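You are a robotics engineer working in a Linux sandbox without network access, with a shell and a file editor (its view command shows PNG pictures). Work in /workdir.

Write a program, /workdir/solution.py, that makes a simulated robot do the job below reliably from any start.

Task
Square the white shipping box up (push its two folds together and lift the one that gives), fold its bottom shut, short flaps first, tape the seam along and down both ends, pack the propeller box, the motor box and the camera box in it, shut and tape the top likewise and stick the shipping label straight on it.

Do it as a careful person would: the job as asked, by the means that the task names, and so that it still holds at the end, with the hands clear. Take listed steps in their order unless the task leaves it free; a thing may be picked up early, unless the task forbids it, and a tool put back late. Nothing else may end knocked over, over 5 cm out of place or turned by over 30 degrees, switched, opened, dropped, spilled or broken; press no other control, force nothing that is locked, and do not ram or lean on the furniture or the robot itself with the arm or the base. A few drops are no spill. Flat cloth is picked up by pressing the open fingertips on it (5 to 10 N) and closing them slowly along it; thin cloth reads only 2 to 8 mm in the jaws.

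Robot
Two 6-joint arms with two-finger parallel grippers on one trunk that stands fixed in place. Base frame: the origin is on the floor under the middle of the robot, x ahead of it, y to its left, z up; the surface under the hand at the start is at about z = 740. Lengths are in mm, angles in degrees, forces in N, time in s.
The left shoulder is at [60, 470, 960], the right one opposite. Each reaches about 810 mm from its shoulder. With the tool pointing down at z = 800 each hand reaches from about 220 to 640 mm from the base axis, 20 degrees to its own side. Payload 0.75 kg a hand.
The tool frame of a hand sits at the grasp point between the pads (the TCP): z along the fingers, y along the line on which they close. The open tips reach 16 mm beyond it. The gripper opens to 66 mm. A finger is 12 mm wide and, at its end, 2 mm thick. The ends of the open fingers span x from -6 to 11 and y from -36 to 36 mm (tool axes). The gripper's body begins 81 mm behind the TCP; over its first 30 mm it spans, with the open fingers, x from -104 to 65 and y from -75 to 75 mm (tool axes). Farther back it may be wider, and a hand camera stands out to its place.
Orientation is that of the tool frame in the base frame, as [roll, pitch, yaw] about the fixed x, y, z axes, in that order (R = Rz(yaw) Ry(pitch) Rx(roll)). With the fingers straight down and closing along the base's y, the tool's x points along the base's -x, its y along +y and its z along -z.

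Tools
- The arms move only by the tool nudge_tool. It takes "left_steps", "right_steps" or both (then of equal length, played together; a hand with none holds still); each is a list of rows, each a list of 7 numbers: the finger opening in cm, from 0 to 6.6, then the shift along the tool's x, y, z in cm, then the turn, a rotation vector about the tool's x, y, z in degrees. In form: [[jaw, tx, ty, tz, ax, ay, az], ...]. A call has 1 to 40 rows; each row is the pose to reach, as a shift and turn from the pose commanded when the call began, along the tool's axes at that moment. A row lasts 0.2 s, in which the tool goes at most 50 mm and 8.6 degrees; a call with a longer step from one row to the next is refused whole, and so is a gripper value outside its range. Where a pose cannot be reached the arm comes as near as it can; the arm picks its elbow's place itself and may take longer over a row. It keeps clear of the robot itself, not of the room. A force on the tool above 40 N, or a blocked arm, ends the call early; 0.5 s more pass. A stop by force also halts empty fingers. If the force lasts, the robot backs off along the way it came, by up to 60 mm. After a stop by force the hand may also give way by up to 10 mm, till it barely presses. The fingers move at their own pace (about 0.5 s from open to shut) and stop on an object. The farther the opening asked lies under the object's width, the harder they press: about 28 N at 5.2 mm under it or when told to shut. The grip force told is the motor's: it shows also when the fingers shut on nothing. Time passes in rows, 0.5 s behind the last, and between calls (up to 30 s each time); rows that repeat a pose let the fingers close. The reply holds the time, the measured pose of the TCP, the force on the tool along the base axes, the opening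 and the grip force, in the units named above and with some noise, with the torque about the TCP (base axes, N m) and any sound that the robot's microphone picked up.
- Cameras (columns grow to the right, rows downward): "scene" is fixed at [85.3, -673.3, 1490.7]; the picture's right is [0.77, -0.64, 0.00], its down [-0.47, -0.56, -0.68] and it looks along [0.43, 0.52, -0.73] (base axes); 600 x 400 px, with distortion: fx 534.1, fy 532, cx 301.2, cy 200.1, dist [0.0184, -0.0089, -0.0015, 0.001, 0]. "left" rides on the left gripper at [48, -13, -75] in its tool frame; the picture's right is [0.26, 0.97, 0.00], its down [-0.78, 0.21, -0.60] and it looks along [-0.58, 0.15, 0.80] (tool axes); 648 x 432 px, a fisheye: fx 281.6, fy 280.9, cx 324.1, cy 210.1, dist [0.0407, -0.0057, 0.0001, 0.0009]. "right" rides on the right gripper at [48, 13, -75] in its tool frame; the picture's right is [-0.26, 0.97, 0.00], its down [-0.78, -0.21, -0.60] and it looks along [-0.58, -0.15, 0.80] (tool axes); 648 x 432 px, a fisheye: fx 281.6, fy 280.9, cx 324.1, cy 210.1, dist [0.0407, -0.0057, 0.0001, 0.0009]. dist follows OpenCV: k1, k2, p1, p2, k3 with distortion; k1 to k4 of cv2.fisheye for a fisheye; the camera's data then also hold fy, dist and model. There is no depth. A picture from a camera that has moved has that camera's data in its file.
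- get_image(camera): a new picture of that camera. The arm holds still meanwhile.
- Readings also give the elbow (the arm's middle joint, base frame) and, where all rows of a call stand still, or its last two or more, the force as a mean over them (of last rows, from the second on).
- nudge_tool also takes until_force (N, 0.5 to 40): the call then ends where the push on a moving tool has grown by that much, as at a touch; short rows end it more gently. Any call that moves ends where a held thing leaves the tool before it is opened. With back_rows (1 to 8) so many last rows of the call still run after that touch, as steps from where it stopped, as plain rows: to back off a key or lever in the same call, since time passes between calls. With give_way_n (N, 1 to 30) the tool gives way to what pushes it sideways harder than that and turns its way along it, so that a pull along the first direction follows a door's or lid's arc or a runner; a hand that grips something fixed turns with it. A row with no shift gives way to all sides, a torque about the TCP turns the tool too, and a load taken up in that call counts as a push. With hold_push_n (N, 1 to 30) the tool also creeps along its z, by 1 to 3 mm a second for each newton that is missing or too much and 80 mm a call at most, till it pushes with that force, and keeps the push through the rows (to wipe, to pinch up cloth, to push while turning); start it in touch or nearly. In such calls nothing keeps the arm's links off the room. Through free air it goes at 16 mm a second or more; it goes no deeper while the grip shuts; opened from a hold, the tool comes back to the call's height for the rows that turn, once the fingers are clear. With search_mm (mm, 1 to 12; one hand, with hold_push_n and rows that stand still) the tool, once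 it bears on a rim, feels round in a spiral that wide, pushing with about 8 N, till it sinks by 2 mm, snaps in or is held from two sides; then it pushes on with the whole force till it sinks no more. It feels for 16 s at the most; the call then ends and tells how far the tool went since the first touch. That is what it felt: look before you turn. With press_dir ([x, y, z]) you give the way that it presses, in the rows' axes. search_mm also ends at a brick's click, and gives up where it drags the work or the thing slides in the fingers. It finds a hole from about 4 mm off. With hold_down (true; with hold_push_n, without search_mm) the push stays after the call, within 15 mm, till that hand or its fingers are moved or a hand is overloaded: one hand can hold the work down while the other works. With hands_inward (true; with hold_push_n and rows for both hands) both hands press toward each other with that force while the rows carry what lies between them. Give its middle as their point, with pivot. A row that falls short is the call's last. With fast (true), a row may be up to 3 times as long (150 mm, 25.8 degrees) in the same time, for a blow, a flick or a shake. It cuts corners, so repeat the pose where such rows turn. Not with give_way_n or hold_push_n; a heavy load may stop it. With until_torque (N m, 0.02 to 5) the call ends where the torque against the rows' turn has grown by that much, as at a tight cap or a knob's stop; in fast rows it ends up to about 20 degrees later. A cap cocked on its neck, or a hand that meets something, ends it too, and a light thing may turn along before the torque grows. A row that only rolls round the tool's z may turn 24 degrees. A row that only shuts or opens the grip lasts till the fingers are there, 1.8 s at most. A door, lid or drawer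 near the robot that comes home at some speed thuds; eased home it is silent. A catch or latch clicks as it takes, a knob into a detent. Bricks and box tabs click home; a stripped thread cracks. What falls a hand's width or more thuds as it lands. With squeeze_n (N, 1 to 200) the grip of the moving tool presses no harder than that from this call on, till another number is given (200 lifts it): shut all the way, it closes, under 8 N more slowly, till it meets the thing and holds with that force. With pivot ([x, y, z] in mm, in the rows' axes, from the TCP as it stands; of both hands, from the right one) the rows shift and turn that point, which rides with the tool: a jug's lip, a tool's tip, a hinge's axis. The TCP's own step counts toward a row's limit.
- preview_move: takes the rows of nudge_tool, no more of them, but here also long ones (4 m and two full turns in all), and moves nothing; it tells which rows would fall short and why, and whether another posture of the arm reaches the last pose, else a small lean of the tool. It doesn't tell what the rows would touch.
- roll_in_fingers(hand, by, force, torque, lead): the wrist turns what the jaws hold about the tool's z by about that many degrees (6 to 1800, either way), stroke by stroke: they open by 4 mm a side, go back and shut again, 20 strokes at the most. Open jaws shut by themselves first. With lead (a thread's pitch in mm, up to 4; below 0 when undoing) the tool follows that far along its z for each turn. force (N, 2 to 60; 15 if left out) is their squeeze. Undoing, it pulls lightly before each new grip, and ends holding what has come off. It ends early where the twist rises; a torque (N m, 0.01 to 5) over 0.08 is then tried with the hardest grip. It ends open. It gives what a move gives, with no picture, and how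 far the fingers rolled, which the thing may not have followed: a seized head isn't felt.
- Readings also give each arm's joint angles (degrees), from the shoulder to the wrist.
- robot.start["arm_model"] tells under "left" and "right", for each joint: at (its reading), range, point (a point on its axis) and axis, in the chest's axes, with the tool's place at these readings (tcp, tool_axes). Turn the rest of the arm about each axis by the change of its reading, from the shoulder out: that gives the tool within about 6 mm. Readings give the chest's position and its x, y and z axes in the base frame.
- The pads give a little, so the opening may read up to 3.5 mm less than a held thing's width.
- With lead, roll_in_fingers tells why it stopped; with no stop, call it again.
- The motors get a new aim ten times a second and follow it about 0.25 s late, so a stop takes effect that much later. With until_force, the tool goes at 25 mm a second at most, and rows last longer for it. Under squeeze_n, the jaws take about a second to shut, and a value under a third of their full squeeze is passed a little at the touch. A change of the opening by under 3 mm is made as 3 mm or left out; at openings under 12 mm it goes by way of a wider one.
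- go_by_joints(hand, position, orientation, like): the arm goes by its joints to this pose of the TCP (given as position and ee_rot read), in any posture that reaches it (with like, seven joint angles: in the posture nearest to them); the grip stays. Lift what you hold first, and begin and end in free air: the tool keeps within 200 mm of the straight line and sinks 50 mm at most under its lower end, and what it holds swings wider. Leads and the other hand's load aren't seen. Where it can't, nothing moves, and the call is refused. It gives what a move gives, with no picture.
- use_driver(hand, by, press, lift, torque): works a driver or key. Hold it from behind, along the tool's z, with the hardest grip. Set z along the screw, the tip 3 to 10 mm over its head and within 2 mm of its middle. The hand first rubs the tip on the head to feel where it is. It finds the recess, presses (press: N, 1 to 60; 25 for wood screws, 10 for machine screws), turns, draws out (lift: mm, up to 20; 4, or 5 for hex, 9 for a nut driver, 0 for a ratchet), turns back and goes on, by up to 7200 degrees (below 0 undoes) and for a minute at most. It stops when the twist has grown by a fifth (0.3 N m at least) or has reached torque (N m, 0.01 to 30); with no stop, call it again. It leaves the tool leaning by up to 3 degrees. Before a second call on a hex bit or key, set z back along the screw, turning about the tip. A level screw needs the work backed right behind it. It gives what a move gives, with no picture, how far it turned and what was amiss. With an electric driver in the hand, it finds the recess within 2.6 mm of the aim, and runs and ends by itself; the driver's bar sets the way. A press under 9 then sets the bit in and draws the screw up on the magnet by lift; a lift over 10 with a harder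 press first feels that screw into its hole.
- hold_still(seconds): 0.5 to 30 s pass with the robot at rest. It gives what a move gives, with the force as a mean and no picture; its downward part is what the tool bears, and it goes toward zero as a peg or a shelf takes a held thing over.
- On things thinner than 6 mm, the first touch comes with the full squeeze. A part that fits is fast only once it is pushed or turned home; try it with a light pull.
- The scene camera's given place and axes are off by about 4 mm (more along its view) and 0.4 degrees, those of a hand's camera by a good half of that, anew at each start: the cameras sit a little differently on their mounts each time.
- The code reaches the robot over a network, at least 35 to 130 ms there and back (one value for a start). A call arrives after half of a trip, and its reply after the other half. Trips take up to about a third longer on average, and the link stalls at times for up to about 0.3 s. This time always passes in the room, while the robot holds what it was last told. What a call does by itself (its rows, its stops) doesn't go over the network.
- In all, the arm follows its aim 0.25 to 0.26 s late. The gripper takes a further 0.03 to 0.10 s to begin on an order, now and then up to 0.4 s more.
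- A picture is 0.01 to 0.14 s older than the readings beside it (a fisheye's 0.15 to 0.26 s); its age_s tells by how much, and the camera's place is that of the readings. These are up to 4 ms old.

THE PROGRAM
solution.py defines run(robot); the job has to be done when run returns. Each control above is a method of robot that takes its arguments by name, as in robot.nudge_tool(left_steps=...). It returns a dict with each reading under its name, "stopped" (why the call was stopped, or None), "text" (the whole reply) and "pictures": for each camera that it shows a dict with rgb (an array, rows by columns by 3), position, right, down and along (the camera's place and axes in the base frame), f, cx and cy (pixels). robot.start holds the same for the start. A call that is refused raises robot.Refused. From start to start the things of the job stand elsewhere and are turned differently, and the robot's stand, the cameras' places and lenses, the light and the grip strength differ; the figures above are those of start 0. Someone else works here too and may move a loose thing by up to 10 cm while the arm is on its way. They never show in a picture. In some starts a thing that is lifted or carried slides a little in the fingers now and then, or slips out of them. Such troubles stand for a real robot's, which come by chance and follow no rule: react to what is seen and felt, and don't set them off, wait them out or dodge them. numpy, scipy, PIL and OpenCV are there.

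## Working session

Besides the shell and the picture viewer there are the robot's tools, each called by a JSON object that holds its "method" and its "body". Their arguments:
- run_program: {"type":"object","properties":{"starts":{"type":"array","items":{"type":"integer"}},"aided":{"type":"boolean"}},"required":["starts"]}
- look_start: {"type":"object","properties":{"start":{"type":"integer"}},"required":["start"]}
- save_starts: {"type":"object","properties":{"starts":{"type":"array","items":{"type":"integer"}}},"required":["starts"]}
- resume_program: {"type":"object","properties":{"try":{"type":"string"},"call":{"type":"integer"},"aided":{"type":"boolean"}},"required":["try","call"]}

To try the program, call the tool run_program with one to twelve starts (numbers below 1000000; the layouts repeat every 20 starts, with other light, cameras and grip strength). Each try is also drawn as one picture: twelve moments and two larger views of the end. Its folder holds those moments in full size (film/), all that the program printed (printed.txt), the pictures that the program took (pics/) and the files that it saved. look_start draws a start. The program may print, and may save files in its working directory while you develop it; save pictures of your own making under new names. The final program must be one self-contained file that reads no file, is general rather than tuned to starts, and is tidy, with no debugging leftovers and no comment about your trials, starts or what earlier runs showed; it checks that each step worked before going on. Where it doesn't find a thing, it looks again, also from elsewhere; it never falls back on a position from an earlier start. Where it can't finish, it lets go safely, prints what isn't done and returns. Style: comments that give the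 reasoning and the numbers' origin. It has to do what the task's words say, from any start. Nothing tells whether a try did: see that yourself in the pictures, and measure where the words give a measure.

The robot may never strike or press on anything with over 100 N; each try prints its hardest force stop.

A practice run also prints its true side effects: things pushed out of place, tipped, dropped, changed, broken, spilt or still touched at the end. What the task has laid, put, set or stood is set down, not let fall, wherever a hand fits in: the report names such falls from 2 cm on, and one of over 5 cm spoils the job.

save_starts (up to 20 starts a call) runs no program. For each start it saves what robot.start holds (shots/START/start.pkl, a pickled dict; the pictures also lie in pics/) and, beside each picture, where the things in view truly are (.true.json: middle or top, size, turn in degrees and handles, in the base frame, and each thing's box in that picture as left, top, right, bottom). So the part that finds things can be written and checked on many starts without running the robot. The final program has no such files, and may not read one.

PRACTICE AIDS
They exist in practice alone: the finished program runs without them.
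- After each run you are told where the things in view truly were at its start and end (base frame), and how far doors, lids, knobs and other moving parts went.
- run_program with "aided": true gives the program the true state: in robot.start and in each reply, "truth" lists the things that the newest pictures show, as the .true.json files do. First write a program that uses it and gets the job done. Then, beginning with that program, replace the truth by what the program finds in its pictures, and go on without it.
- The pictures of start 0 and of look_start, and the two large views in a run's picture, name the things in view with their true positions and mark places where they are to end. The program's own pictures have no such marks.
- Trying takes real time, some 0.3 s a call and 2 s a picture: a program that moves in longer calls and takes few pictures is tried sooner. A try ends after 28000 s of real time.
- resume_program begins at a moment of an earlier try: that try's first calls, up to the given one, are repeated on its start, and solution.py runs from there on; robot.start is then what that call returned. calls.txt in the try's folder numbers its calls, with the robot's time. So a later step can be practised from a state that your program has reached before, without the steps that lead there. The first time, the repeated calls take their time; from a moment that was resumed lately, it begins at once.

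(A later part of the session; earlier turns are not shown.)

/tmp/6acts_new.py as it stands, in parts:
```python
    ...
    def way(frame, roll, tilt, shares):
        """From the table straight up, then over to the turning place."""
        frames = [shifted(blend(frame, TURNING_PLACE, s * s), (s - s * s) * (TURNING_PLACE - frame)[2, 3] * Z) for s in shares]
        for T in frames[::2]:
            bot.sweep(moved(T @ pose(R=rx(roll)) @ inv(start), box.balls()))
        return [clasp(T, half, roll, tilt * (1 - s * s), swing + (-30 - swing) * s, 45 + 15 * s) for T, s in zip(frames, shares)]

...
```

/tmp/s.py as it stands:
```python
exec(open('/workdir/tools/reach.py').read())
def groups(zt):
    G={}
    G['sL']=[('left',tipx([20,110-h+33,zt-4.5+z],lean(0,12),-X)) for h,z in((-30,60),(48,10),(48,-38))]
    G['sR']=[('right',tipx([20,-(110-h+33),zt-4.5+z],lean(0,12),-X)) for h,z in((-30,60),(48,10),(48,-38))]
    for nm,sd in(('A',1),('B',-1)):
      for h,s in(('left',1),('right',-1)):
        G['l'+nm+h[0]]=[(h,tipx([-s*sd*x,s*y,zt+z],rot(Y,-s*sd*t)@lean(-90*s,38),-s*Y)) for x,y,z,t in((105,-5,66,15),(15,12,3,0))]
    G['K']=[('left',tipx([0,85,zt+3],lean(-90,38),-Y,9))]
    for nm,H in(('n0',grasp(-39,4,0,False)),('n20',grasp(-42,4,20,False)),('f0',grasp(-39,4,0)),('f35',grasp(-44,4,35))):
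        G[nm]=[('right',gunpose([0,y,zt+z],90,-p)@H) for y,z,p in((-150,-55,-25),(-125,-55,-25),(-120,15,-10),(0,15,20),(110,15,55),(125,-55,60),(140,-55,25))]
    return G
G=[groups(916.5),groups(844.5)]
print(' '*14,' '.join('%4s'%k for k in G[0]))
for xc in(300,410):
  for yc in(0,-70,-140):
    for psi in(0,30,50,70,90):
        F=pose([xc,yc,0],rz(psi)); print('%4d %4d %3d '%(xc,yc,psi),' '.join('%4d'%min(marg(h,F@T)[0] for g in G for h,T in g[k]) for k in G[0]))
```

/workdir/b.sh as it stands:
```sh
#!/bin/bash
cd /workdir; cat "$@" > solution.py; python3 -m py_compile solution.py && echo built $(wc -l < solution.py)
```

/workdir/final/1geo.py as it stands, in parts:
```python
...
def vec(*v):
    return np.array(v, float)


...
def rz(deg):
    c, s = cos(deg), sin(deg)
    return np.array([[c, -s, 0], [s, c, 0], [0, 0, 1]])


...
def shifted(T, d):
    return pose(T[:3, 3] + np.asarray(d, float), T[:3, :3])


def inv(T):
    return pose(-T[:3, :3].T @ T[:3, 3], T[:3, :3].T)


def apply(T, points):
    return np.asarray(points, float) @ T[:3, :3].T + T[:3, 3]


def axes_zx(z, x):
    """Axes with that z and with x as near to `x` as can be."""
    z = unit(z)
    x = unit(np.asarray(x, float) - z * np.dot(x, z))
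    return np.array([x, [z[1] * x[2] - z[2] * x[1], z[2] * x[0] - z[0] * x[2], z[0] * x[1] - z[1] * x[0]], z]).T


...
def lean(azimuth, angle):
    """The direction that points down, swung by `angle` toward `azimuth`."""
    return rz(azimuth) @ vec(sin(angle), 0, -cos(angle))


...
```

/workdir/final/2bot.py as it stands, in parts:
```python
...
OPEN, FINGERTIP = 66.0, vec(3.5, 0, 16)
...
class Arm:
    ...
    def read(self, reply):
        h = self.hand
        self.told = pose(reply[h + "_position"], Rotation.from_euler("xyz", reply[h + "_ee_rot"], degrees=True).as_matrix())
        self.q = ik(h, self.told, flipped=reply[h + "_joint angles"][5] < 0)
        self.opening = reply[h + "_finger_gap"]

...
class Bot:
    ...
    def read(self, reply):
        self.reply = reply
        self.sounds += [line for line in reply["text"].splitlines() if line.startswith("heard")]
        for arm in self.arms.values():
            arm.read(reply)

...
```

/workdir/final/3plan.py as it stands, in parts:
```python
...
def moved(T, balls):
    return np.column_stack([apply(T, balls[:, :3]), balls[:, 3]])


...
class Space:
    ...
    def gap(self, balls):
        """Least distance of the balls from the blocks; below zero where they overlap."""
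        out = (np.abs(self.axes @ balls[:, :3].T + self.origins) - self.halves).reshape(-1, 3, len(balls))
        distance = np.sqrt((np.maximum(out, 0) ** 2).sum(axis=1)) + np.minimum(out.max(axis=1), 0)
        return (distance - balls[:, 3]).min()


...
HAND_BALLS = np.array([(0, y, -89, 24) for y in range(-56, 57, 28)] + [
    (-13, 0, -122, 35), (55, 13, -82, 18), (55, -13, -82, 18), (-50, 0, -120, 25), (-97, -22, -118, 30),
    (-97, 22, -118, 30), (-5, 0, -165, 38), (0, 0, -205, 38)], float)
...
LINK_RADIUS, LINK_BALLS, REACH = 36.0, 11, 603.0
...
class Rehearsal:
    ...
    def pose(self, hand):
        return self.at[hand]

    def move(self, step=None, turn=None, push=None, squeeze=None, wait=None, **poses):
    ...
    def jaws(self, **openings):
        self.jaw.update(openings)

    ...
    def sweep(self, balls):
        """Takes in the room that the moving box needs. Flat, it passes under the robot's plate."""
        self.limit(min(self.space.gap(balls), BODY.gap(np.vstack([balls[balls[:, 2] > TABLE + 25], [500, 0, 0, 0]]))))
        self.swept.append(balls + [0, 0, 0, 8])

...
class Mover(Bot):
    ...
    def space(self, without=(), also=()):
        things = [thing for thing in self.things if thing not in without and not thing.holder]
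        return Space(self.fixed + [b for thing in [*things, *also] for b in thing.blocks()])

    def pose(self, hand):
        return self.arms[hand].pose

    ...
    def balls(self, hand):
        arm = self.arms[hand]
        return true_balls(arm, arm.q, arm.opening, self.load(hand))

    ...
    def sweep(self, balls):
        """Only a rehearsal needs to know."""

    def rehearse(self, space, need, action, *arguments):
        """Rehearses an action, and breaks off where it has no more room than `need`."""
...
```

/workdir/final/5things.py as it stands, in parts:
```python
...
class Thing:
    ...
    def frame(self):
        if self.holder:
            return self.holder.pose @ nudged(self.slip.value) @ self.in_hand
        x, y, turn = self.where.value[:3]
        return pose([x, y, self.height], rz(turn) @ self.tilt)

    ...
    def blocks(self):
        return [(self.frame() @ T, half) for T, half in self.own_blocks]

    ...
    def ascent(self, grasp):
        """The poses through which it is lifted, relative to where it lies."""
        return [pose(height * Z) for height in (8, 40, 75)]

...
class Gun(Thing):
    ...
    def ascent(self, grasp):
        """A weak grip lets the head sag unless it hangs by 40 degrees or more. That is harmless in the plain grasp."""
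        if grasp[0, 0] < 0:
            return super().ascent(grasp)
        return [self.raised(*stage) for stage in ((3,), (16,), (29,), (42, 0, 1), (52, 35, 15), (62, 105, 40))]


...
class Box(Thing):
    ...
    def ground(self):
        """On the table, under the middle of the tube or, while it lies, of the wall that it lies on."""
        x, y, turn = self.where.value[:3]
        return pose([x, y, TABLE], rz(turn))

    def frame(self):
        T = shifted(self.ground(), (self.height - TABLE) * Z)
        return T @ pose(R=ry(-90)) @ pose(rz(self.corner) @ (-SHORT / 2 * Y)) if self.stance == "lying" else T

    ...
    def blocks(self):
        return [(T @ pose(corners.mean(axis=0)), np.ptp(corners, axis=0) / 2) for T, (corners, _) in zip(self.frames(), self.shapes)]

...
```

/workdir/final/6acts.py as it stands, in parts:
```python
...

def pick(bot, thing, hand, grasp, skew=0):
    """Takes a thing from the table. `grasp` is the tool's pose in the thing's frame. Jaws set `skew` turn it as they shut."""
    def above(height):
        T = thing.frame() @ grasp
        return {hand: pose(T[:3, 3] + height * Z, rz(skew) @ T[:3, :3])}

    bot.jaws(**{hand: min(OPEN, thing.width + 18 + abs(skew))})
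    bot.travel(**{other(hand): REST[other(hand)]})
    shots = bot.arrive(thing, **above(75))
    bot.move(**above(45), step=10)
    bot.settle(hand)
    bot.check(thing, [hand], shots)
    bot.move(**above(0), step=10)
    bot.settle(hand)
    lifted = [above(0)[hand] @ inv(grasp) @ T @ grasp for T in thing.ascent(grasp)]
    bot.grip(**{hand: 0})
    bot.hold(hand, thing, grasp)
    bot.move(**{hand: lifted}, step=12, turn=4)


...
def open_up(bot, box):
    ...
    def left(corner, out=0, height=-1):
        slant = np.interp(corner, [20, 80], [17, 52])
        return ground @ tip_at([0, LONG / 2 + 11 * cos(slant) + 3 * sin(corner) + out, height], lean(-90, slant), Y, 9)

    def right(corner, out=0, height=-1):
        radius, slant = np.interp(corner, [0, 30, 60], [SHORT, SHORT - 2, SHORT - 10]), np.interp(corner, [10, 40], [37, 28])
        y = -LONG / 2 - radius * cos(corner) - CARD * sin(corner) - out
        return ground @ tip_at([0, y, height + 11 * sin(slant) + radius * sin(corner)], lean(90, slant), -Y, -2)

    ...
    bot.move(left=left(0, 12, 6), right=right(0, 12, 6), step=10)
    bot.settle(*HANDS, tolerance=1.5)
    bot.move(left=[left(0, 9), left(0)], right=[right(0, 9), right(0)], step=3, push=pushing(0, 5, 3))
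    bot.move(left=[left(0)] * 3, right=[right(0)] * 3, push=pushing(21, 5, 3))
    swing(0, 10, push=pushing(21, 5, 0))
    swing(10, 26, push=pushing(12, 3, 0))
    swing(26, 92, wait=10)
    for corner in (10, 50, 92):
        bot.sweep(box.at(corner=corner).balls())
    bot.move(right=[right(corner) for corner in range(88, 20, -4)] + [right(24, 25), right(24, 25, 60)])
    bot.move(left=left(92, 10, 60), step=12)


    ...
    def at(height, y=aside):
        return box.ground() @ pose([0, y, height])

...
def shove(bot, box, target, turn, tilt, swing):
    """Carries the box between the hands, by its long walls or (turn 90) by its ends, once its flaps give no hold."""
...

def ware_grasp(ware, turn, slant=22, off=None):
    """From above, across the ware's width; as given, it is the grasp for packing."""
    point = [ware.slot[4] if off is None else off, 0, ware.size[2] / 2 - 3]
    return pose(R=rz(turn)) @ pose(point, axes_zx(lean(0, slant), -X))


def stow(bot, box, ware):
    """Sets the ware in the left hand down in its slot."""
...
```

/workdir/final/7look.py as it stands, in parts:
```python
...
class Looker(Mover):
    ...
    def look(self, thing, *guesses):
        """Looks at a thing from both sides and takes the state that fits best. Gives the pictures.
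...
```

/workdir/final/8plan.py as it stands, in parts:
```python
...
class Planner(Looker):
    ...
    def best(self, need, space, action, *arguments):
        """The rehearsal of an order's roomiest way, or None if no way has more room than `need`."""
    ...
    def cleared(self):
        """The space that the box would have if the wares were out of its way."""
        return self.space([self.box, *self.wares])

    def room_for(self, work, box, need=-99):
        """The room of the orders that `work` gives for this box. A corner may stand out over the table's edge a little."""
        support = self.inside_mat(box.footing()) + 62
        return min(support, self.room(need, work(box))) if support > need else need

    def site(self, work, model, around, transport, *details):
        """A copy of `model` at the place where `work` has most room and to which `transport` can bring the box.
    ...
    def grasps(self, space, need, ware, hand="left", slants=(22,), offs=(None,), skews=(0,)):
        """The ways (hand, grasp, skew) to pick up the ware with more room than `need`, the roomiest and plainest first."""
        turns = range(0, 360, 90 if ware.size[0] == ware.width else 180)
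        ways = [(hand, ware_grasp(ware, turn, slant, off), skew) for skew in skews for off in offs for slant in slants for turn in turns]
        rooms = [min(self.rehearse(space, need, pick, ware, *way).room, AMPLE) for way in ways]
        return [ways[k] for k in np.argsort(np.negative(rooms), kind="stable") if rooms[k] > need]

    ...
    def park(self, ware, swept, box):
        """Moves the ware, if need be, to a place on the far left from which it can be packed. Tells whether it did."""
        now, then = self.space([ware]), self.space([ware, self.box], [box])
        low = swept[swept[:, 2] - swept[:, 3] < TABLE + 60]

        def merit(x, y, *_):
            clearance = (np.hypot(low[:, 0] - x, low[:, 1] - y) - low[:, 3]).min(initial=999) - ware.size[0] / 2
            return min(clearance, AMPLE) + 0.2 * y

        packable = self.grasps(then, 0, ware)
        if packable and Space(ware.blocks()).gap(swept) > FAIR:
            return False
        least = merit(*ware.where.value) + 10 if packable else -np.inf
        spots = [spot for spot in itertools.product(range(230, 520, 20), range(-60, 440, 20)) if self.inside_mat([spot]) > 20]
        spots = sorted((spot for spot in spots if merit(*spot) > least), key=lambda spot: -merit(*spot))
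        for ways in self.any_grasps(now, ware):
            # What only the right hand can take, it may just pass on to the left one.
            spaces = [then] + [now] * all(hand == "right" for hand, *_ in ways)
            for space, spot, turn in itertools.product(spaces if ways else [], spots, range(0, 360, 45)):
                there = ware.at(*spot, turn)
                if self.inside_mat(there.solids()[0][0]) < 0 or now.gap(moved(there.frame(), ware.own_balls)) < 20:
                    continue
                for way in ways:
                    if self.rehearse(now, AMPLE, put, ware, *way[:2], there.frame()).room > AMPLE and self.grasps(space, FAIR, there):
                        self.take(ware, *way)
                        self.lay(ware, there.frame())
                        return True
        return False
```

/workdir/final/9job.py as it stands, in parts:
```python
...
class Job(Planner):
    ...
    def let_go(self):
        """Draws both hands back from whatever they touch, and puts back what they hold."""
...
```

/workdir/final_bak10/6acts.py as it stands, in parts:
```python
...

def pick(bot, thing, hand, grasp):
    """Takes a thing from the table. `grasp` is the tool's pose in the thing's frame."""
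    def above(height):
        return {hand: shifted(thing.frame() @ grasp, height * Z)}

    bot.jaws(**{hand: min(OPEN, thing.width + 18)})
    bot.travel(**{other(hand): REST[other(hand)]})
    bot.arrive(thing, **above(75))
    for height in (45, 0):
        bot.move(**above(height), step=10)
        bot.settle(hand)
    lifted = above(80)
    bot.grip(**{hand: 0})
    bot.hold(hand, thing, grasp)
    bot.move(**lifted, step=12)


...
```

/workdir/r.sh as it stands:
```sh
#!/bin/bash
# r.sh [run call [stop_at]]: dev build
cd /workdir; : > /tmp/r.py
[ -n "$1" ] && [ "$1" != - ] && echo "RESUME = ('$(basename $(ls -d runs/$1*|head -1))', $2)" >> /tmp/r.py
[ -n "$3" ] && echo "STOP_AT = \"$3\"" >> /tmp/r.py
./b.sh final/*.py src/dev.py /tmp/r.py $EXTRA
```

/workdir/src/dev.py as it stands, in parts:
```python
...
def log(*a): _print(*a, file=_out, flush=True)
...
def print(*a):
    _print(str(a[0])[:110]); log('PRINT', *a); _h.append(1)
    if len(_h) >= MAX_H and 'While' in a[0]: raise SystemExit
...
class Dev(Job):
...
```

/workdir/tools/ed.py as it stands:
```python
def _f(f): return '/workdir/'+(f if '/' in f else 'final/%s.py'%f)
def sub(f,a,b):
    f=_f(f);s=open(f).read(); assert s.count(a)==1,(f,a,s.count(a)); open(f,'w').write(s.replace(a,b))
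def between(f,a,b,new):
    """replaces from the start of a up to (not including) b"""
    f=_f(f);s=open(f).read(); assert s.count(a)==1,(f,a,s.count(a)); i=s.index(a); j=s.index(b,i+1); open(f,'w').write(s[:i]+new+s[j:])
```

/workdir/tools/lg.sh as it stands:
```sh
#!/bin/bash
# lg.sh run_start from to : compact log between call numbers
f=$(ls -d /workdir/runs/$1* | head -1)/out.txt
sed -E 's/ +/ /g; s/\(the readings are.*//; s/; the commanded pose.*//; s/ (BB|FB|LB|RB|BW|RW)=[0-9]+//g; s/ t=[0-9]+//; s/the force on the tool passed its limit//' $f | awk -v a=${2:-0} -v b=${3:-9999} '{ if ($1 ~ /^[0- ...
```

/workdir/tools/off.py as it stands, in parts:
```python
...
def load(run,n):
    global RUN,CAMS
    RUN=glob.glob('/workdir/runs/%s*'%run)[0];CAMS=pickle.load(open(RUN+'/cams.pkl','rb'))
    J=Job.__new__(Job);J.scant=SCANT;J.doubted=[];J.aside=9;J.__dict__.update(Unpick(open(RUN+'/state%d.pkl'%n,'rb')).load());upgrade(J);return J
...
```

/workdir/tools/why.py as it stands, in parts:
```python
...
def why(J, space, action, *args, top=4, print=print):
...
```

View /workdir/v/m.png

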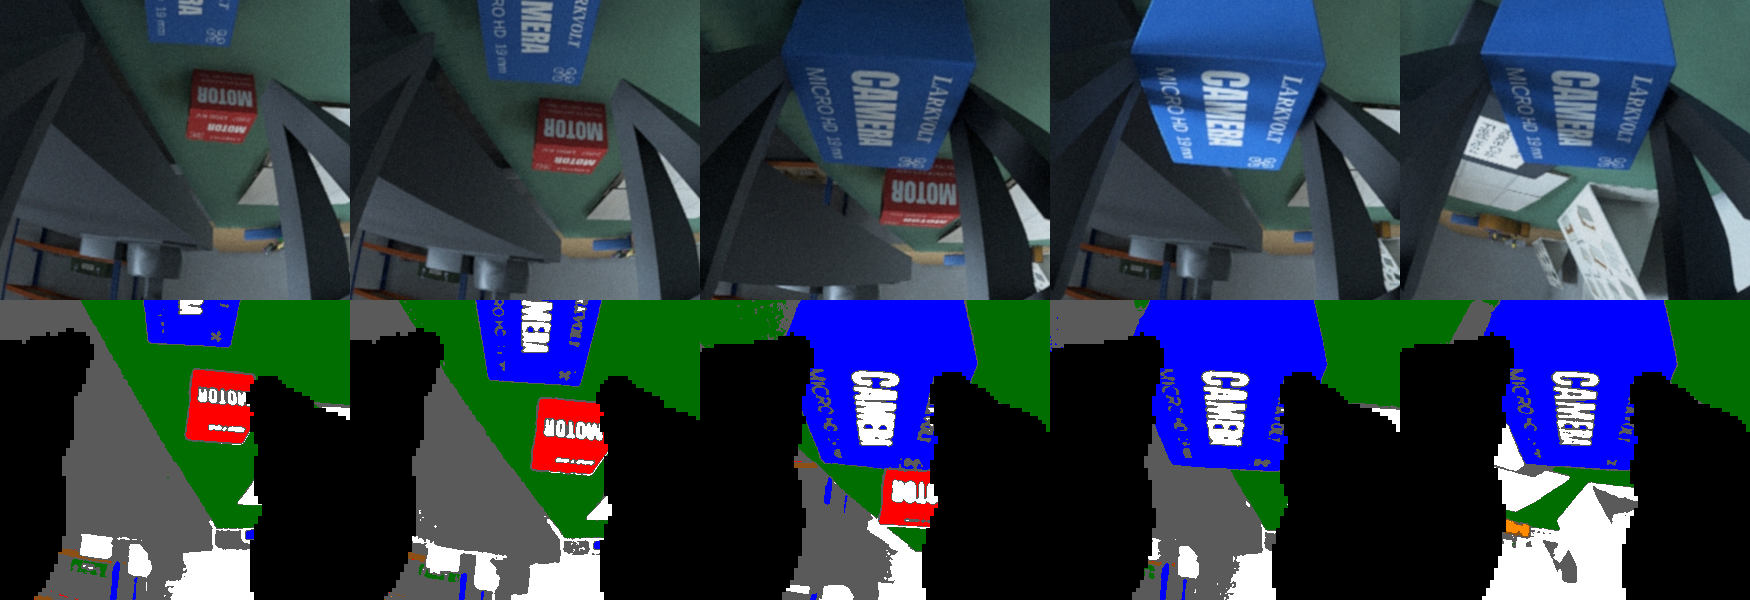

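```bash
cd /workdir; cat > /tmp/e.py <<'E'
exec(open('/workdir/tools/ed.py').read())
sub('6acts','''def pick(bot, thing, hand, grasp, skew=0):
    """Takes a thing from the table. `grasp` is the tool's pose in the thing's frame. Jaws set `skew` turn it as they shut."""
    def above(height):
        T = thing.frame() @ grasp
        return {hand: pose(T[:3, 3] + height * Z, rz(skew) @ T[:3, :3])}

    bot.jaws(**{hand: min(OPEN, thing.width + 18 + abs(skew))})''','''def pick(bot, thing, hand, grasp):
    """Takes a thing from the table. `grasp` is the tool's pose in the thing's frame."""
    def above(height):
        return {hand: shifted(thing.frame() @ grasp, height * Z)}

    bot.jaws(**{hand: min(OPEN, thing.width + 18)})''')
sub('6acts','''    lifted = [above(0)[hand] @ inv(grasp) @ T @ grasp for T in thing.ascent(grasp)]''','''    lifted = [thing.frame() @ T @ grasp for T in thing.ascent(grasp)]''')
sub('6acts','''def ware_grasp(ware, turn, slant=22, off=None):''','''def ware_grasp(ware, turn, slant=22, off=None, skew=0):''')
sub('6acts','''pose(point, axes_zx(lean(0, slant), -X))


def stow''','''pose(point, rz(skew) @ axes_zx(lean(0, slant), -X))


def stow''')
sub('8plan','The ways (hand, grasp, skew) to','The ways (hand, grasp) to')
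sub('8plan','(hand, ware_grasp(ware, turn, slant, off), skew) for skew','(hand, ware_grasp(ware, turn, slant, off, skew)) for skew')
sub('8plan','put, ware, *way[:2], there','put, ware, *way, there')
sub('8plan','for hand, *_ in ways','for hand, _ in ways')
E
python3 /tmp/e.py; cat tools/why.py; grep -n "leant" runs/1[0-4]*/out.txt | cut -c1-140 | head -20; cat > /tmp/g.py <<'E'
exec(open('/workdir/tools/off.py').read())
J=load('141_start52',225); b=J.box.at(422.7,-160.9,6,2.3); print(J.box.where.value)
for n,t in zip('wares',J.things): print(t.name,t.where.value)
why(J,J.space([J.box]),open_up,b,top=5)
E
python3 /tmp/g.py; W=150 tools/lg.sh 141_start52 185 226
```

```text
"""why(J, space, action, *args): lists the tightest constraints of a rehearsal"""
def why(J, space, action, *args, top=4, print=print):
    rec=[]; orig=Rehearsal.travel
    def travel(self, **poses):
        for h,T in poses.items():
            arm=self.arms[h]; q=arm.joints_at(T); balls=true_balls(arm,q,self.jaw[h],self.load[h]); body=balls[:LINK_BALLS+len(HAND_BALLS)]
            def worst(sp,b):
                g=[sp.gap(x[None]) for x in b]; k=int(np.argmin(g)); return g[k],k,b[k,:3].round()
            stretch=REACH-np.linalg.norm(T[:3,3]-HAND*T[:3,2]-SHOULDER[h]); lim=np.minimum(Q_MAX-q,np.where(np.arange(6)==2,99,np.where(np.arange(6)==4,np.interp(q[4], [0, 8, 108], [-7, 0, 300])/3,q-Q_MIN)))
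            p=T[:3,3].round()
            rec.append((stretch,h,'stretch',p)); rec.append((3*lim.min(),h,'q%d'%(lim.argmin()+1),p,q.round()))
            g,k,b=worst(self.space,balls); rec.append((g+5,h,'things',p,k,b))
            g,k,b=worst(BODY,balls); rec.append((g+5,h,'body',p,k,b))
            g,k,b=worst(BODY,arm_balls(h,q,self.jaw[h])); rec.append((g+5,h,'body read',p,k,b))
            rec.append((FEET.gap(balls[LINK_BALLS:])+5,h,'feet',p)); rec.append(((body[:,2]-body[:,3]).min()-TABLE+15,h,'table',p))
        orig(self,**poses)
        if len(self.balls)==2: rec.append((10+apart(*self.balls.values()),'both','apart',*[T[:3,3].round() for T in self.at.values()]))
    Rehearsal.travel=travel
    try: r=J.rehearse(space,-999,action,*args)
    finally: Rehearsal.travel=orig
    print(action.__name__,'room %.0f'%r.room); seen=set()
    for x in sorted(rec,key=lambda x:x[0]):
        if x[1:3] not in seen and len(seen)<top: seen.add(x[1:3]); print('   %.0f'%x[0],*x[1:])
runs/103_start42/out.txt:19:  call 131 STOP  ['the left wrist leant on something, up to 6 N']
runs/103_start42/out.txt:20:  call 132 STOP  ['the left wrist leant on something, up to 6 N']
runs/141_start52/out.txt:17:  call 218 STOP  ['the left wrist leant on something, up to 12 N']
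runs/141_start52/out.txt:18:  call 219 STOP  ['the left wrist leant on something, up to 13 N']
runs/141_start52/out.txt:19:  call 220 STOP  ['the left wrist leant on something, up to 10 N']
[ 418.4 -139.6    0.6   37.7]
propeller box [268.9 281.6   0.4]
motor box [243.5  -6.  -15.6]
camera box [489.7 278.6  89.8]
shipping box [ 418.4 -139.6    0.6   37.7]
tape gun [ 399.4 -696.4   20.8]
open_up room 20
   20 left table [409. -35. 756.]
   21 left things [409. -35. 756.] 22 [396.  91. 861.]
   21 left q2 [411. -45. 757.] [-52.  61.  49. -12.  56.  39.]
   31 left stretch [411. -45. 757.]
   47 right table [ 451. -431.  757.]
 185 slide shippi room 25 ((0, 40, -30, 0), (0, 0, 1)) [ 422.7 -160.9 6. 2.3]
 202 look lying [ 419.3 -145.1 0.7 2.7] fl [0. 0. 0. 0.] met 0.81 | off [-2.7 1.9 -0.2] yaw -90.0 tilt 0
 202 open_up shippi room 8 ()
 call 218 STOP ['the left wrist leant on something, up to 12 N']
 call 219 STOP ['the left wrist leant on something, up to 13 N']
 call 220 STOP ['the left wrist leant on something, up to 10 N']
 225 look lying [ 418.4 -139.6 0.6 37.7] fl [0. 0. 0. 0.] met 0.68 | off [-1.6 1.4 -0.2] yaw -89.0 tilt 0 LW=36
STEP 225 stand the box bottom up cpu=29
 225 pick motor room 26 ()
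```

```bash
cd /workdir; cat > /tmp/g.py <<'E'
exec(open('/workdir/tools/off.py').read())
for run,st,w in (('141_start52',225,(419.3,-145.1,0.7,2.7)),):
    J=load(run,st); b=J.box.at(*w); print(J.feeder.where.value)
    why(J,J.space([J.box]),open_up,b,top=4)
    r=J.rehearse(J.space([J.box]),-999,open_up,b)
    F=J.feeder.frame()
    L=[x for x in r.swept if len(x)==LINK_BALLS+len(HAND_BALLS)+8 and x[0,1]>0]
    sp=Space(J.feeder.blocks()+J.label.blocks()); k=int(np.argmin([sp.gap(x) for x in L])); x=L[k]
    for i in np.argsort([sp.gap(y[None]) for y in x])[:5]: print(i,HAND_BALLS[i-LINK_BALLS] if LINK_BALLS<=i<LINK_BALLS+len(HAND_BALLS) else '',sp.gap(x[i][None]).round(1),apply(inv(F),x[i,:3]))
E
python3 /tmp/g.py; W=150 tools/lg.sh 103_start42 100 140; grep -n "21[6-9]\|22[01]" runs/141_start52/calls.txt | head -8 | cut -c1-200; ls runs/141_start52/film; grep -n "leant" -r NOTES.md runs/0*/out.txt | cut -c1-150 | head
```

```text
[429.5 172.2 -15.1]
open_up room 8
   8 left things [418.  -8. 817.] 17 [429.  90. 824.]
   20 left table [418. -18. 756.]
   25 left q2 [418. -29. 757.] [-50.  60.  52. -14.  56.  47.]
   36 left stretch [418. -29. 757.]
17 [ 55.  13. -82.  18.] 3.1 [ 21.3 -79.1  46.6]
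18 [ 55. -13. -82.  18.] 9.7 [ -3.7 -86.2  46.6]
15 [  0.  56. -89.  24.] 42.5 [ 70.4 -94.6  94.2]
14 [  0.  28. -89.  24.] 46.7 [  43.5 -102.2   94.2]
27  50.3 [  69.6 -128.4   69. ]
 116 look lying [ 380.3 -146.7 -9.2 2.6] fl [0. 0. 0. 0.] met 0.87 | off [-4.7 -0.7 -0.2] yaw -99.0 tilt 0
 116 open_up shippi room -0 ()
 open_up room -0
 -0 left things [402. -12. 817.] 17 [431. 83. 824.]
 20 left table [401. -21. 756.]
 call 131 STOP ['the left wrist leant on something, up to 6 N']
 call 132 STOP ['the left wrist leant on something, up to 6 N']
 137 look lying [ 379.1 -140.2 -9. 36.8] fl [0. 0. 0. 0.] met 0.73 | off [-4.9 0.8 -0.2] yaw -99.0 tilt 0 LW=35
STEP 137 stand the box bottom up cpu=34
 137 pick motor room 16 ()
120:120 216.0 s nudge_tool
121:121 216.1 s get_image
122:122 219.8 s nudge_tool
123:123 219.9 s get_image
216:216 361.8 s nudge_tool
217:217 363.8 s nudge_tool
218:218 370.0 s nudge_tool
219:219 375.1 s nudge_tool
00_0s.png
01_172s.png
02_491s.png
03_623s.png
04_945s.png
05_1100s.png
06_1256s.png
07_1355s.png
08_1631s.png
09_1713s.png
10_1807s.png
11_1956s.png
runs/088_start42/out.txt:20:  call 140 STOP  ['the left wrist leant on something, up to 7 N']
runs/088_start42/out.txt:21:  call 141 STOP  ['the left wrist leant on something, up to 9 N']
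runs/088_start42/out.txt:22:  call 142 STOP  ['the left wrist leant on something, up to 8 N']
runs/092_start42/out.txt:19:  call 138 STOP  ['the left wrist leant on something, up to 7 N']
runs/092_start42/out.txt:20:  call 139 STOP  ['the left wrist leant on something, up to 7 N']
```

```bash
cd /workdir; cat > /tmp/e.py <<'E'
exec(open('/workdir/tools/ed.py').read())
sub('6acts','''        bot.sweep(box.at(corner=corner).balls())
    bot.move(right=[right(corner)''','''        bot.sweep(box.at(corner=corner).balls())
    # The box drives the soft left arm back a little.
    bot.sweep(moved(left(92, 15), HAND_BALLS))
    bot.move(right=[right(corner)''')
sub('6acts','bot.move(left=left(92, 10, 60), step=12)','bot.move(left=left(92, 6, 60), step=12)')
E
python3 /tmp/e.py; cat > /tmp/g.py <<'E'
exec(open('/workdir/tools/off.py').read())
import time
J=load('141_start52',883); box,label,space=J.box,J.label,J.cleared(); free=[box,label,J.feeder,*J.wares]; print(box.where.value,label.where.value)
for skew in (-30,-15,0,-45):
    print(skew,J.best(-99,J.space(free),peel,label,skew).room,J.best(-99,space,stick,box,label,skew).room,J.best(-99,space,stick,box,label,skew).way)
skew=-30
work=lambda b: [(J.space(free, [b]), peel, label, skew), (space, stick, b, label, skew)]
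print(J.room_for(work,box)); b=J.best(-99,space,shove,box,None); print(b.room,b.way); why(J,space,shove,box,None,*b.way)
t=time.time(); s=J.site(work,box,box.where.value[:3],shove); print(s and (s.where.value,J.room_for(work,s)),time.time()-t)
E
python3 /tmp/g.py; for s in 53 54 55; do W=130 tools/lg.sh 141_start$s | grep -v "^ [0-9]* look\|share\|STEP\|heard\| pick\| put" | awk '!($2=="hold" && /met 0.[6-9]/)'; done
```

```text
[430.7 -57.   56.6  92.5] [429.5 172.2 -15.1]
-30 -0.3797092409459992 -5.756864813342759 (-30,)
-15 20.72936808540738 -6.874220037197574 (-30,)
0 15.38872249151315 -5.756864813342759 (-30,)
-45 2.2062714044593186 -5.756864813342759 (-30,)
-5.756864813342759
-6.958807780711481 (0, 50, -30)
shove room -7
   -7 left q2 [483.  23. 822.] [-34.  70.  25. -42.  85. -84.]
   3 left stretch [483.  23. 834.]
   22 left things [483.  23. 822.] 21 [548. 160. 850.]
   34 right q5 [ 378. -129.  838.] [  57.   20.  124. -105.   19.  123.]
None 0.0038802623748779297
 survey 0.90 0.83 0.85 0.82 0.73 0.86 [ 437.8 -178.8 -0.2 2.3] [-1.2 0.4 -0.4 4.3 -1.6 -0.9] [ 0.4 0.7 -0.5 -1.1 -1.8 -0.5]
 69 hold tape gun [ 438.6 -701.9 824.3] 10.3 met 0.51 | off [1.6 0.1 2.3] yaw 10.0 tilt 22 moved [2.3 0. 0.3] [ 0. -22. 0.]
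 135 slide shippi room 36 ((0, 40, -30, 0), (0, 0, 1)) [ 410.8 -151.8 -0.2 2.3]
 153 open_up shippi room 10 ()
 174 stand_up shippi room 25 (1,) [333. -87. 10. 46.7]
 192 carry shippi room 23 ((0, 0),) [326.5 -96.7 10.5 90. ]
 213 carry shippi room 24 ((0, 20),) [387. -45. 57. 88.9]
 232 crease shippi room 14 ((12, 22),)
 call 241 STOP stopped in row 2 (right hand): the held thing left the tool
 252 fold shippi room 39 ((35, 35),)
 291 tape shippi room 28 (66, 0)
 tape ############... ###########.... ##################################### facing 0.66 -0.47
 359 flip shippi room 18 (50, -30)
 390 carry shippi room 23 ((0, 0),) [360. -18. 39. 93.]
 411 flare shippi room 31 ((12, 12),)
 437 stow shippi room 16 ()
 464 stow shippi room 27 ()
 2 left things [378. 190. 771.] 11 [339. 138. 854.]
 51 left q5 [378. 190. 771.] [-47. 26. 118. 34. 25. -75.]
 496 stow shippi room 37 ()
 517 carry shippi room 28 ((0, 20),) [460.9 -48.5 44.9 92.2]
 537 crease shippi room 17 ((12, 22),)
 call 552 STOP stopped in row 3 (left hand): the held thing left the tool
 562 fold shippi room 38 ((50, 35),)
 582 shove shippi room 17 (90, 40, -45) [481.3 -54.8 51.2 92.1]
 613 shove shippi room 9 (90, 40, -45) [477.8 -65.2 52.5 92. ]
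 651 tape shippi room 8 (66, 25)
 tape ############### ############### ##################################### facing 0.67 -0.47
 722 shove shippi room 20 (90, 40, -45) [454. -64.3 40.6 92. ]
 752 peel label room 19 ()
 761 stick shippi room 25 (-30,)
 829 hold tape gun [ 442.5 -699.2 829.5] 12.2 met 0.58 | off [ 1.5 -0.2 4.5] yaw 12.0 tilt 23 moved [-1. 0. 1.9] [ 0. -18.3 0. ]
 831 hold tape gun [ 474.2 -564.3 824.8] 11.1 met 0.57 | off [2.2 0.7 3.8] yaw 11.0 tilt 22 moved [ 3.7 0. -3.8] [ 0. -20.3 0. ]
PRINT The box is packed, taped and labelled.
END 849 cpu=109
 survey 0.87 0.88 0.77 0.86 0.75 0.79 [ 433.4 -136. -18.9 2.3] [ 0.4 -0.1 0.5 0.1 0.3 2.2] [-0.1 0.4 -0.2 1.3 -2.2 -2.1]
 101 slide shippi room 16 ((0, 40, -60, 0), (0, 0, 1)) [ 406.4 -109. -18.9 2.3]
 119 open_up shippi room 12 ()
 139 stand_up shippi room 22 (1,) [333. -87. 10. 45.1]
 155 carry shippi room 23 ((0, 0),) [323.2 -98.7 10.1 90. ]
 175 carry shippi room 24 ((0, 20),) [387. -45. 57. 89.9]
 194 crease shippi room 21 ((2, 22),)
 call 204 STOP stopped in row 2 (right hand): the held thing left the tool
 215 fold shippi room 39 ((35, 35),)
 245 tape shippi room 26 (66, 0)
 tape +###########... ###########.... ##################################### facing 0.67 -0.46
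 317 flip shippi room 19 (50, -30)
 368 carry shippi room 17 ((0, 0),) [360. -18. 39. 92.7]
 387 flare shippi room 30 ((12, 12),)
PRINT While trying to pack the propeller box: the propeller box seems to have been moved.
 431 stow shippi room 17 ()
 461 stow shippi room 27 ()
 495 stow shippi room 38 ()
 515 carry shippi room 19 ((0, 0),) [376.7 -99.8 55.9 92.3]
 535 crease shippi room 18 ((2, 12),)
 call 546 STOP stopped in row 2 (left hand): the held thing left the tool
 call 547 STOP stopped (right hand): the held thing left the tool
 557 fold shippi room 39 ((35, 35),)
 590 tape shippi room 11 (66, 0)
 tape +############## ############### ##################################### facing 0.67 -0.48
 665 shove shippi room 13 (0, 50, 0) [ 373.5 -160.7 65.8 92.6]
 696 shove shippi room 16 (0, 40, 0) [ 373.5 -160.7 65.8 92.8]
 727 peel label room 27 ()
 742 stick shippi room 4 (0,)
 stick room 4
 4 left body read [270. -57. 859.] 15 [195. 18. 854.]
 5 left body [270. -57. 859.] 15 [201. 22. 851.]
PRINT The box is packed, taped and labelled.
END 815 cpu=86
 survey 0.88 0.81 0.84 0.80 0.73 0.81 [ 359.9 -177. 5.7 2.5] [ 0.9 -0.7 0.4 -2. 1.2 2. ] [ 0.5 -0.3 -0. -0.8 -0. 0.8]
 64 hold tape gun [ 414.7 -679.6 833.7] 0.0 met 0.50 | off [-5.3 -0.6 5.7] yaw 0.0 tilt 21 moved [-1.4 0. 1.3] [ 0. -16.8 0. ]
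 102 slide shippi room 29 ((0, 24, -90, 90), (0, 0, 1)) [ 413.9 -150. 5.7 2.5]
 122 open_up shippi room 20 ()
 142 stand_up shippi room 24 (1,) [333. -87. 10. 48.6]
 158 carry shippi room 24 ((0, 0),) [326.1 -95.9 10.3 90. ]
 178 carry shippi room 25 ((0, 20),) [387. -45. 57. 89.7]
 197 crease shippi room 21 ((2, 22),)
 call 206 STOP stopped in row 2 (left hand): the held thing left the tool
 217 fold shippi room 39 ((35, 35),)
 250 tape shippi room 26 (66, 0)
 tape ###########.... ###########.... ##################################### facing 0.67 -0.47
 329 flip shippi room 21 (50, -30)
 361 carry shippi room 18 ((0, 0),) [360. -18. 48. 92.9]
 380 flare shippi room 31 ((12, 12),)
 407 stow shippi room 24 ()
 435 stow shippi room 22 ()
 462 stow shippi room 42 ()
 480 carry shippi room 33 ((0, 0),) [387. -72. 57. 92.7]
 499 crease shippi room 21 ((12, 12),)
 call 509 STOP stopped in row 3 (left hand): the held thing left the tool
 520 fold shippi room 39 ((35, 35),)
 552 tape shippi room 10 (66, 0)
 tape ############### ############### ##################################### facing 0.67 -0.47
 619 peel label room 30 ()
 629 stick shippi room 30 (-30,)
 680 hold tape gun [ 486.6 -486.1 832.1] 5.8 met 0.51 | off [-5.4 -1.1 6.1] yaw 6.0 tilt 24 moved [ 0. 0. -3.] [ 0. -17.1 0. ]
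 call 681 STOP ["right hand out of reach, approached as far as the arm can: row 3 (row 3: the arm can't take that pose from this p
PRINT The box is packed, taped and labelled.
END 698 cpu=111
```

```bash
cd /workdir; W=130 tools/lg.sh 141_start53 517 760 | grep -v "share\|heard\|tape #"; W=130 tools/lg.sh 141_start54 515 745 | grep -v "share\|heard\|tape #";  W=130 tools/lg.sh 141_start52 670 890 | grep "look on\|carry"; W=130 tools/lg.sh 141_start52 285 372 | grep "look on\|carry\|shove"
```

```text
 517 look on bottom [361.7 -20.8 37.5 92.2] fl [ 0. 1. -31. -32.] met 0.76 | off [4.5 2.3 0.2] yaw 128.0 tilt 90 BT=-30 FT=-33 LW=
STEP 517 fold the top's short flaps cpu=47
 517 carry shippi room 28 ((0, 20),) [460.9 -48.5 44.9 92.2]
 537 look on bottom [461.1 -48.9 44.4 92.6] fl [ 1. 1. -31. -31.] met 0.78 | off [4.7 1. 0.2] yaw 135.0 tilt 90 BT=-30 FT=-33 LW=8
 537 crease shippi room 17 ((12, 22),)
 call 552 STOP stopped in row 3 (left hand): the held thing left the tool
 562 look on bottom [463.7 -50.1 44.8 92.8] fl [ 86. 86. -31. -31.] met 0.83 | off [4.8 1.3 0.2] yaw 135.0 tilt 90 BT=-30 FT=-33 L
STEP 562 fold the top's long flaps cpu=67
 562 fold shippi room 38 ((50, 35),)
 582 look on bottom [468.2 -44.8 43. 92.1] fl [86. 86. 44. 44.] met 0.83 | off [4.9 0.9 0.2] yaw 133.0 tilt 90 BT=47 FT=45 LT=88 L
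STEP 582 tape the top cpu=69
 582 shove shippi room 17 (90, 40, -45) [481.3 -54.8 51.2 92.1]
 613 look on bottom [499. -75. 44. 92.] fl [86. 86. 44. 43.] met 0.74 | off [ 5.7 1.8 -0.8] yaw 134.0 tilt 90 BT=46 FT=44 LT=88 LW
 613 shove shippi room 9 (90, 40, -45) [477.8 -65.2 52.5 92. ]
 640 look on bottom [479.9 -63.2 49.6 92. ] fl [86. 86. 46. 45.] met 0.73 | off [ 5.2 1.7 -0.8] yaw 140.0 tilt 90 BT=46 FT=44 LT=8
 640 pick tape g room 39 ()
 651 tape shippi room 8 (66, 25)
 694 put tape g room 46 ()
 712 look on bottom [481. -64.3 49.6 92. ] fl [90. 90. 90. 90.] met 0.69 | off [5.2 1.6 0.2] yaw 140.0 tilt 90 BT=90 FT=90 LT=90 L
STEP 722 stick the label on cpu=104
 722 shove shippi room 20 (90, 40, -45) [454. -64.3 40.6 92. ]
 752 look on bottom [456. -63.9 37.7 92.2] fl [90. 90. 91. 90.] met 0.84 | off [5. 2. 0.2] yaw 128.0 tilt 90 BT=90 FT=90 LT=90 LW=
 752 peel label room 19 ()
 515 look on bottom [360.1 -17.6 39. 92.3] fl [ 1. 1. -30. -32.] met 0.68 | off [3.3 1.9 0.2] yaw 129.0 tilt 90 BT=-30 FT=-33 LW=8
STEP 515 fold the top's short flaps cpu=48
 515 carry shippi room 19 ((0, 0),) [376.7 -99.8 55.9 92.3]
 535 look on bottom [ 375.9 -100.9 55.9 92.8] fl [ 1. 2. -29. -31.] met 0.72 | off [4. 1.5 0.2] yaw 146.0 tilt 90 BT=-30 FT=-33 LW
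 535 crease shippi room 18 ((2, 12),)
 call 546 STOP stopped in row 2 (left hand): the held thing left the tool
 call 547 STOP stopped (right hand): the held thing left the tool
 557 look on bottom [ 376.4 -102.7 56.4 92.9] fl [ 86. 86. -29. -31.] met 0.73 | off [4.2 1.3 0.2] yaw 146.0 tilt 90 BT=-30 FT=-33
STEP 557 fold the top's long flaps cpu=74
 557 fold shippi room 39 ((35, 35),)
 577 look on bottom [ 373.4 -106.2 56.6 92.6] fl [86. 86. 45. 45.] met 0.69 | off [4.1 1.9 0.2] yaw 146.0 tilt 90 BT=44 FT=46 LT=9
STEP 577 tape the top cpu=75
 577 pick tape g room 19 ()
 590 tape shippi room 11 (66, 0)
 634 put tape g room 32 ()
 655 look on bottom [ 373.5 -106.7 56.8 92.6] fl [90. 90. 91. 90.] met 0.72 | off [3.3 2.3 0.2] yaw 146.0 tilt 90 BT=90 FT=90 LT=9
 tape +############## ############### ##################################### facing 0.67 -0.48
STEP 665 stick the label on cpu=78
 665 shove shippi room 13 (0, 50, 0) [ 373.5 -160.7 65.8 92.6]
 696 look on bottom [ 344.8 -147.3 65.9 92.8] fl [90. 90. 91. 91.] met 0.65 | off [ 3.9 2.3 -0.8] yaw 155.0 tilt 90 BT=90 FT=90 LT
 696 shove shippi room 16 (0, 40, 0) [ 373.5 -160.7 65.8 92.8]
 727 look on bottom [ 344.8 -147.3 66. 92.8] fl [90. 90. 91. 90.] met 0.64 | off [ 4.1 2.1 -0.8] yaw 156.0 tilt 90 BT=90 FT=90 LT=
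 727 peel label room 27 ()
 742 stick shippi room 4 (0,)
 stick room 4
 4 left body read [270. -57. 859.] 15 [195. 18. 854.]
 5 left body [270. -57. 859.] 15 [201. 22. 851.]
 670 look on bottom [358.1 -17.9 47.6 92.6] fl [ 1. 0. -31. -31.] met 0.75 | off [-3.1 1.1 0.2] yaw 138.0 tilt 90 BT=-32 FT=-32 LW
 670 carry shippi room 39 ((0, 20),) [411.1 -42.7 54. 92.6]
 690 look on bottom [412.1 -42.2 53.9 92.7] fl [ 1. -1. -31. -31.] met 0.77 | off [-3.2 0.8 0.2] yaw 144.0 tilt 90 BT=-32 FT=-32 L
 711 look on bottom [411.5 -43.5 53.5 92.8] fl [ 86. 86. -31. -31.] met 0.80 | off [-3.1 0.7 0.2] yaw 144.0 tilt 90 BT=-32 FT=-32 
 730 look on bottom [410.8 -44.4 53.3 92.8] fl [86. 86. 44. 45.] met 0.82 | off [-2.1 0.9 0.2] yaw 143.0 tilt 90 BT=45 FT=47 LT=92
 741 look on bottom [410.6 -43.9 53.3 92.8] fl [86. 86. 43. 45.] met 0.80 | off [-2.2 1.4 0.2] yaw 143.0 tilt 90 BT=45 FT=47 LT=92
 873 look on bottom [430.7 -57. 56.6 92.5] fl [90. 90. 91. 90.] met 0.82 | off [-2.8 1.1 0.2] yaw 146.0 tilt 90 BT=90 FT=90 LT=92 
 285 look on flaps [327. -93.7 9.2 90.1] fl [-1. -0. 1. 1.] met 0.63 | off [-2.8 1.9 -0.5] yaw -81.0 tilt 90 LW=90
 285 carry shippi room 25 ((0, 20),) [387. -45. 57. 90.1]
 304 look on flaps [385.8 -46.6 57.8 89.1] fl [-1. 1. 2. 3.] met 0.73 | off [-2.1 1.1 -0.5] yaw -33.0 tilt 90 LW=89
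 324 look on flaps [385.8 -45.9 54.6 87.4] fl [86. 86. -0. 1.] met 0.76 | off [-3.3 1.6 -0.5] yaw -36.0 tilt 90 LW=87
 342 look on flaps [387.5 -44. 53.7 87.5] fl [86. 86. 47. 45.] met 0.78 | off [-2.5 1.1 -0.5] yaw -36.0 tilt 90 LW=87
 342 shove shippi room 26 (0, 50, -30) [387.5 -44. 62.7 87.5]
 370 look on flaps [385.4 -38.5 62.9 87.5] fl [86. 86. 47. 45.] met 0.75 | off [-2.5 0.8 -0.5] yaw -27.0 tilt 90 LW=87
```

```bash
cd /workdir; cat src/scan_shove.py; cat > /tmp/g.py <<'E'
exec(open('/workdir/tools/off.py').read())
for run,st in (('141_start54',665),('141_start53',722),('141_start55',619),('141_start52',883)):
    J=load(run,st); b=J.box; print(run,b.where.value)
    for turn in (0,90):
        print(turn,[(t,s,round(J.rehearse(J.cleared(),-99,shove,b,None,turn,t,s).room)) for t in (50,40,30) for s in (-45,-30,-15,0,30)])
E
python3 /tmp/g.py; grep -h "flip shippi\|shove shippi" runs/1[0-4]*/out.txt | awk '{print $2,$6,$7,$8}' | sed 's/\[.*//' | sort | uniq -c
```

```text
# dev: repeats the shove with different ways of letting go
_tb, _sd = take_between, set_down
def take_between(bot, box, *hold):
    bot.jaws(left=OPEN, right=MODE[0])
    bot.arrive(box, **clasp(*hold, 25))
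    bot.settle(*HANDS)
    bot.move(**clasp(*hold), step=5)
    squeezed(bot, [clasp(*hold)] * 3, 15)
def set_down(bot, frame, *hold):
    lowered = clasp(shifted(frame, -3 * Z), *hold)
    squeezed(bot, [lowered], 15, step=4)
    squeezed(bot, [lowered] * 3, 0)
    bot.jaws(right=MODE[1])
    bot.move(**clasp(frame, *hold, 25), step=6)
MODE = (0, 0)
def _tape_seam(s):
    global MODE
    for MODE in MODES:
        for k in range(3):
            there = s.box.at(478 + 3 * k, -56, 51)
            s.handling, s.outcomes = s.box, [there]
            shove(s, s.box, there, 90, 40, -45); s.look_at_box()
            log('   MODE', MODE, 'off', s.box.where.value[:3] - there.where.value[:3])
    raise SystemExit
Dev.tape_seam = _tape_seam
141_start54 [ 373.5 -106.7   56.8   92.6]
0 [(50, -45, 6), (50, -30, 13), (50, -15, -12), (50, 0, 13), (50, 30, 13), (40, -45, -16), (40, -30, -16), (40, -15, -16), (40, 0, -16), (40, 30, -16), (30, -45, -25), (30, -30, -25), (30, -15, -25), (30, 0, -25), (30, 30, -25)]
90 [(50, -45, -8), (50, -30, -8), (50, -15, -8), (50, 0, -8), (50, 30, -41), (40, -45, -37), (40, -30, -37), (40, -15, -37), (40, 0, -37), (40, 30, -41), (30, -45, -66), (30, -30, -66), (30, -15, -66), (30, 0, -66), (30, 30, -66)]
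141_start53 [481.  -64.3  49.6  92. ]
0 [(50, -45, -74), (50, -30, -74), (50, -15, -74), (50, 0, -74), (50, 30, -74), (40, -45, -79), (40, -30, -79), (40, -15, -79), (40, 0, -79), (40, 30, -79), (30, -45, -84), (30, -30, -84), (30, -15, -84), (30, 0, -84), (30, 30, -84)]
90 [(50, -45, 20), (50, -30, -24), (50, -15, -40), (50, 0, -75), (50, 30, -132), (40, -45, 21), (40, -30, -24), (40, -15, -40), (40, 0, -75), (40, 30, -132), (30, -45, 23), (30, -30, -24), (30, -15, -40), (30, 0, -75), (30, 30, -132)]
141_start55 [393.2 -67.8  56.7  92.1]
0 [(50, -45, 8), (50, -30, 8), (50, -15, 8), (50, 0, 8), (50, 30, 8), (40, -45, -21), (40, -30, -21), (40, -15, -21), (40, 0, -21), (40, 30, -21), (30, -45, -48), (30, -30, -48), (30, -15, -48), (30, 0, -48), (30, 30, -48)]
90 [(50, -45, -12), (50, -30, -12), (50, -15, -12), (50, 0, -30), (50, 30, -76), (40, -45, -40), (40, -30, -40), (40, -15, -40), (40, 0, -40), (40, 30, -76), (30, -45, -69), (30, -30, -69), (30, -15, -69), (30, 0, -69), (30, 30, -76)]
141_start52 [430.7 -57.   56.6  92.5]
0 [(50, -45, -7), (50, -30, -7), (50, -15, -7), (50, 0, -7), (50, 30, -7), (40, -45, -17), (40, -30, -17), (40, -15, -17), (40, 0, -17), (40, 30, -17), (30, -45, -40), (30, -30, -40), (30, -15, -40), (30, 0, -40), (30, 30, -40)]
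90 [(50, -45, -8), (50, -30, -8), (50, -15, -29), (50, 0, -61), (50, 30, -114), (40, -45, -34), (40, -30, -34), (40, -15, -34), (40, 0, -61), (40, 30, -114), (30, -45, -48), (30, -30, -48), (30, -15, -48), (30, 0, -61), (30, 30, -114)]
     37 flip (50, -30) 
      1 flip (50, -45) 
      1 shove (0, 40, 0)
      7 shove (0, 50, -30)
     11 shove (0, 50, 0)
     12 shove (90, 40, -45)
      1 shove (90, 50, -30)
```

```bash
cd /workdir; cat > src/scan_shove.py <<'E'
# dev: repeats the shove in different ways
_sq = squeezed
FORCE = 18
def squeezed(bot, frames, *hold, force=18, **how): return _sq(bot, frames, *hold, force=min(force, FORCE), **how)
def _scan(s):
    global FORCE
    home = s.box.at()
    for FORCE, way in MODES:
        out = []
        for k in (1, 0):
            there = home.at(*(home.where.value[:2] + k * (home.ground()[:2, :2] @ SHIFT)), home.where.value[2] + 5 * k)
            s.handling, s.outcomes = s.box, [there]
            r = s.rehearse(s.cleared(), -99, shove, s.box, there, *way).room
            if r < -8: out.append('no room'); continue
            try: shove(s, s.box, there, *way)
            except Hindered as e: log(e); s.let_go()
            Job.look(s, s.box, there, s.box.at())
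            d = s.box.where.value[:3] - there.where.value[:3]; out.append('%s %.1f (room %.0f)' % (d[:2] @ home.ground()[:2, :2], d[2], r))
        log('   MODE', FORCE, way, 'off', *out)
    raise SystemExit
Dev.stick_label = _scan
E
cat > /tmp/y.py <<'E'
SHIFT = vec(-15, 25)
MODES = [(18, (0, 50, -30)), (12, (0, 50, -30)), (18, (0, 60, -30)), (12, (0, 60, -45)), (18, (0, 60, -15)), (18, (0, 60, 0)), (18, (0, 60, 30)), (12, (90, 60, -45)), (18, (90, 60, -45)), (12, (90, 60, -30)), (18, (90, 60, -30))]
E
EXTRA="src/scan_shove.py /tmp/y.py" ./r.sh 141_start54 665
```

```text
built 2581
```

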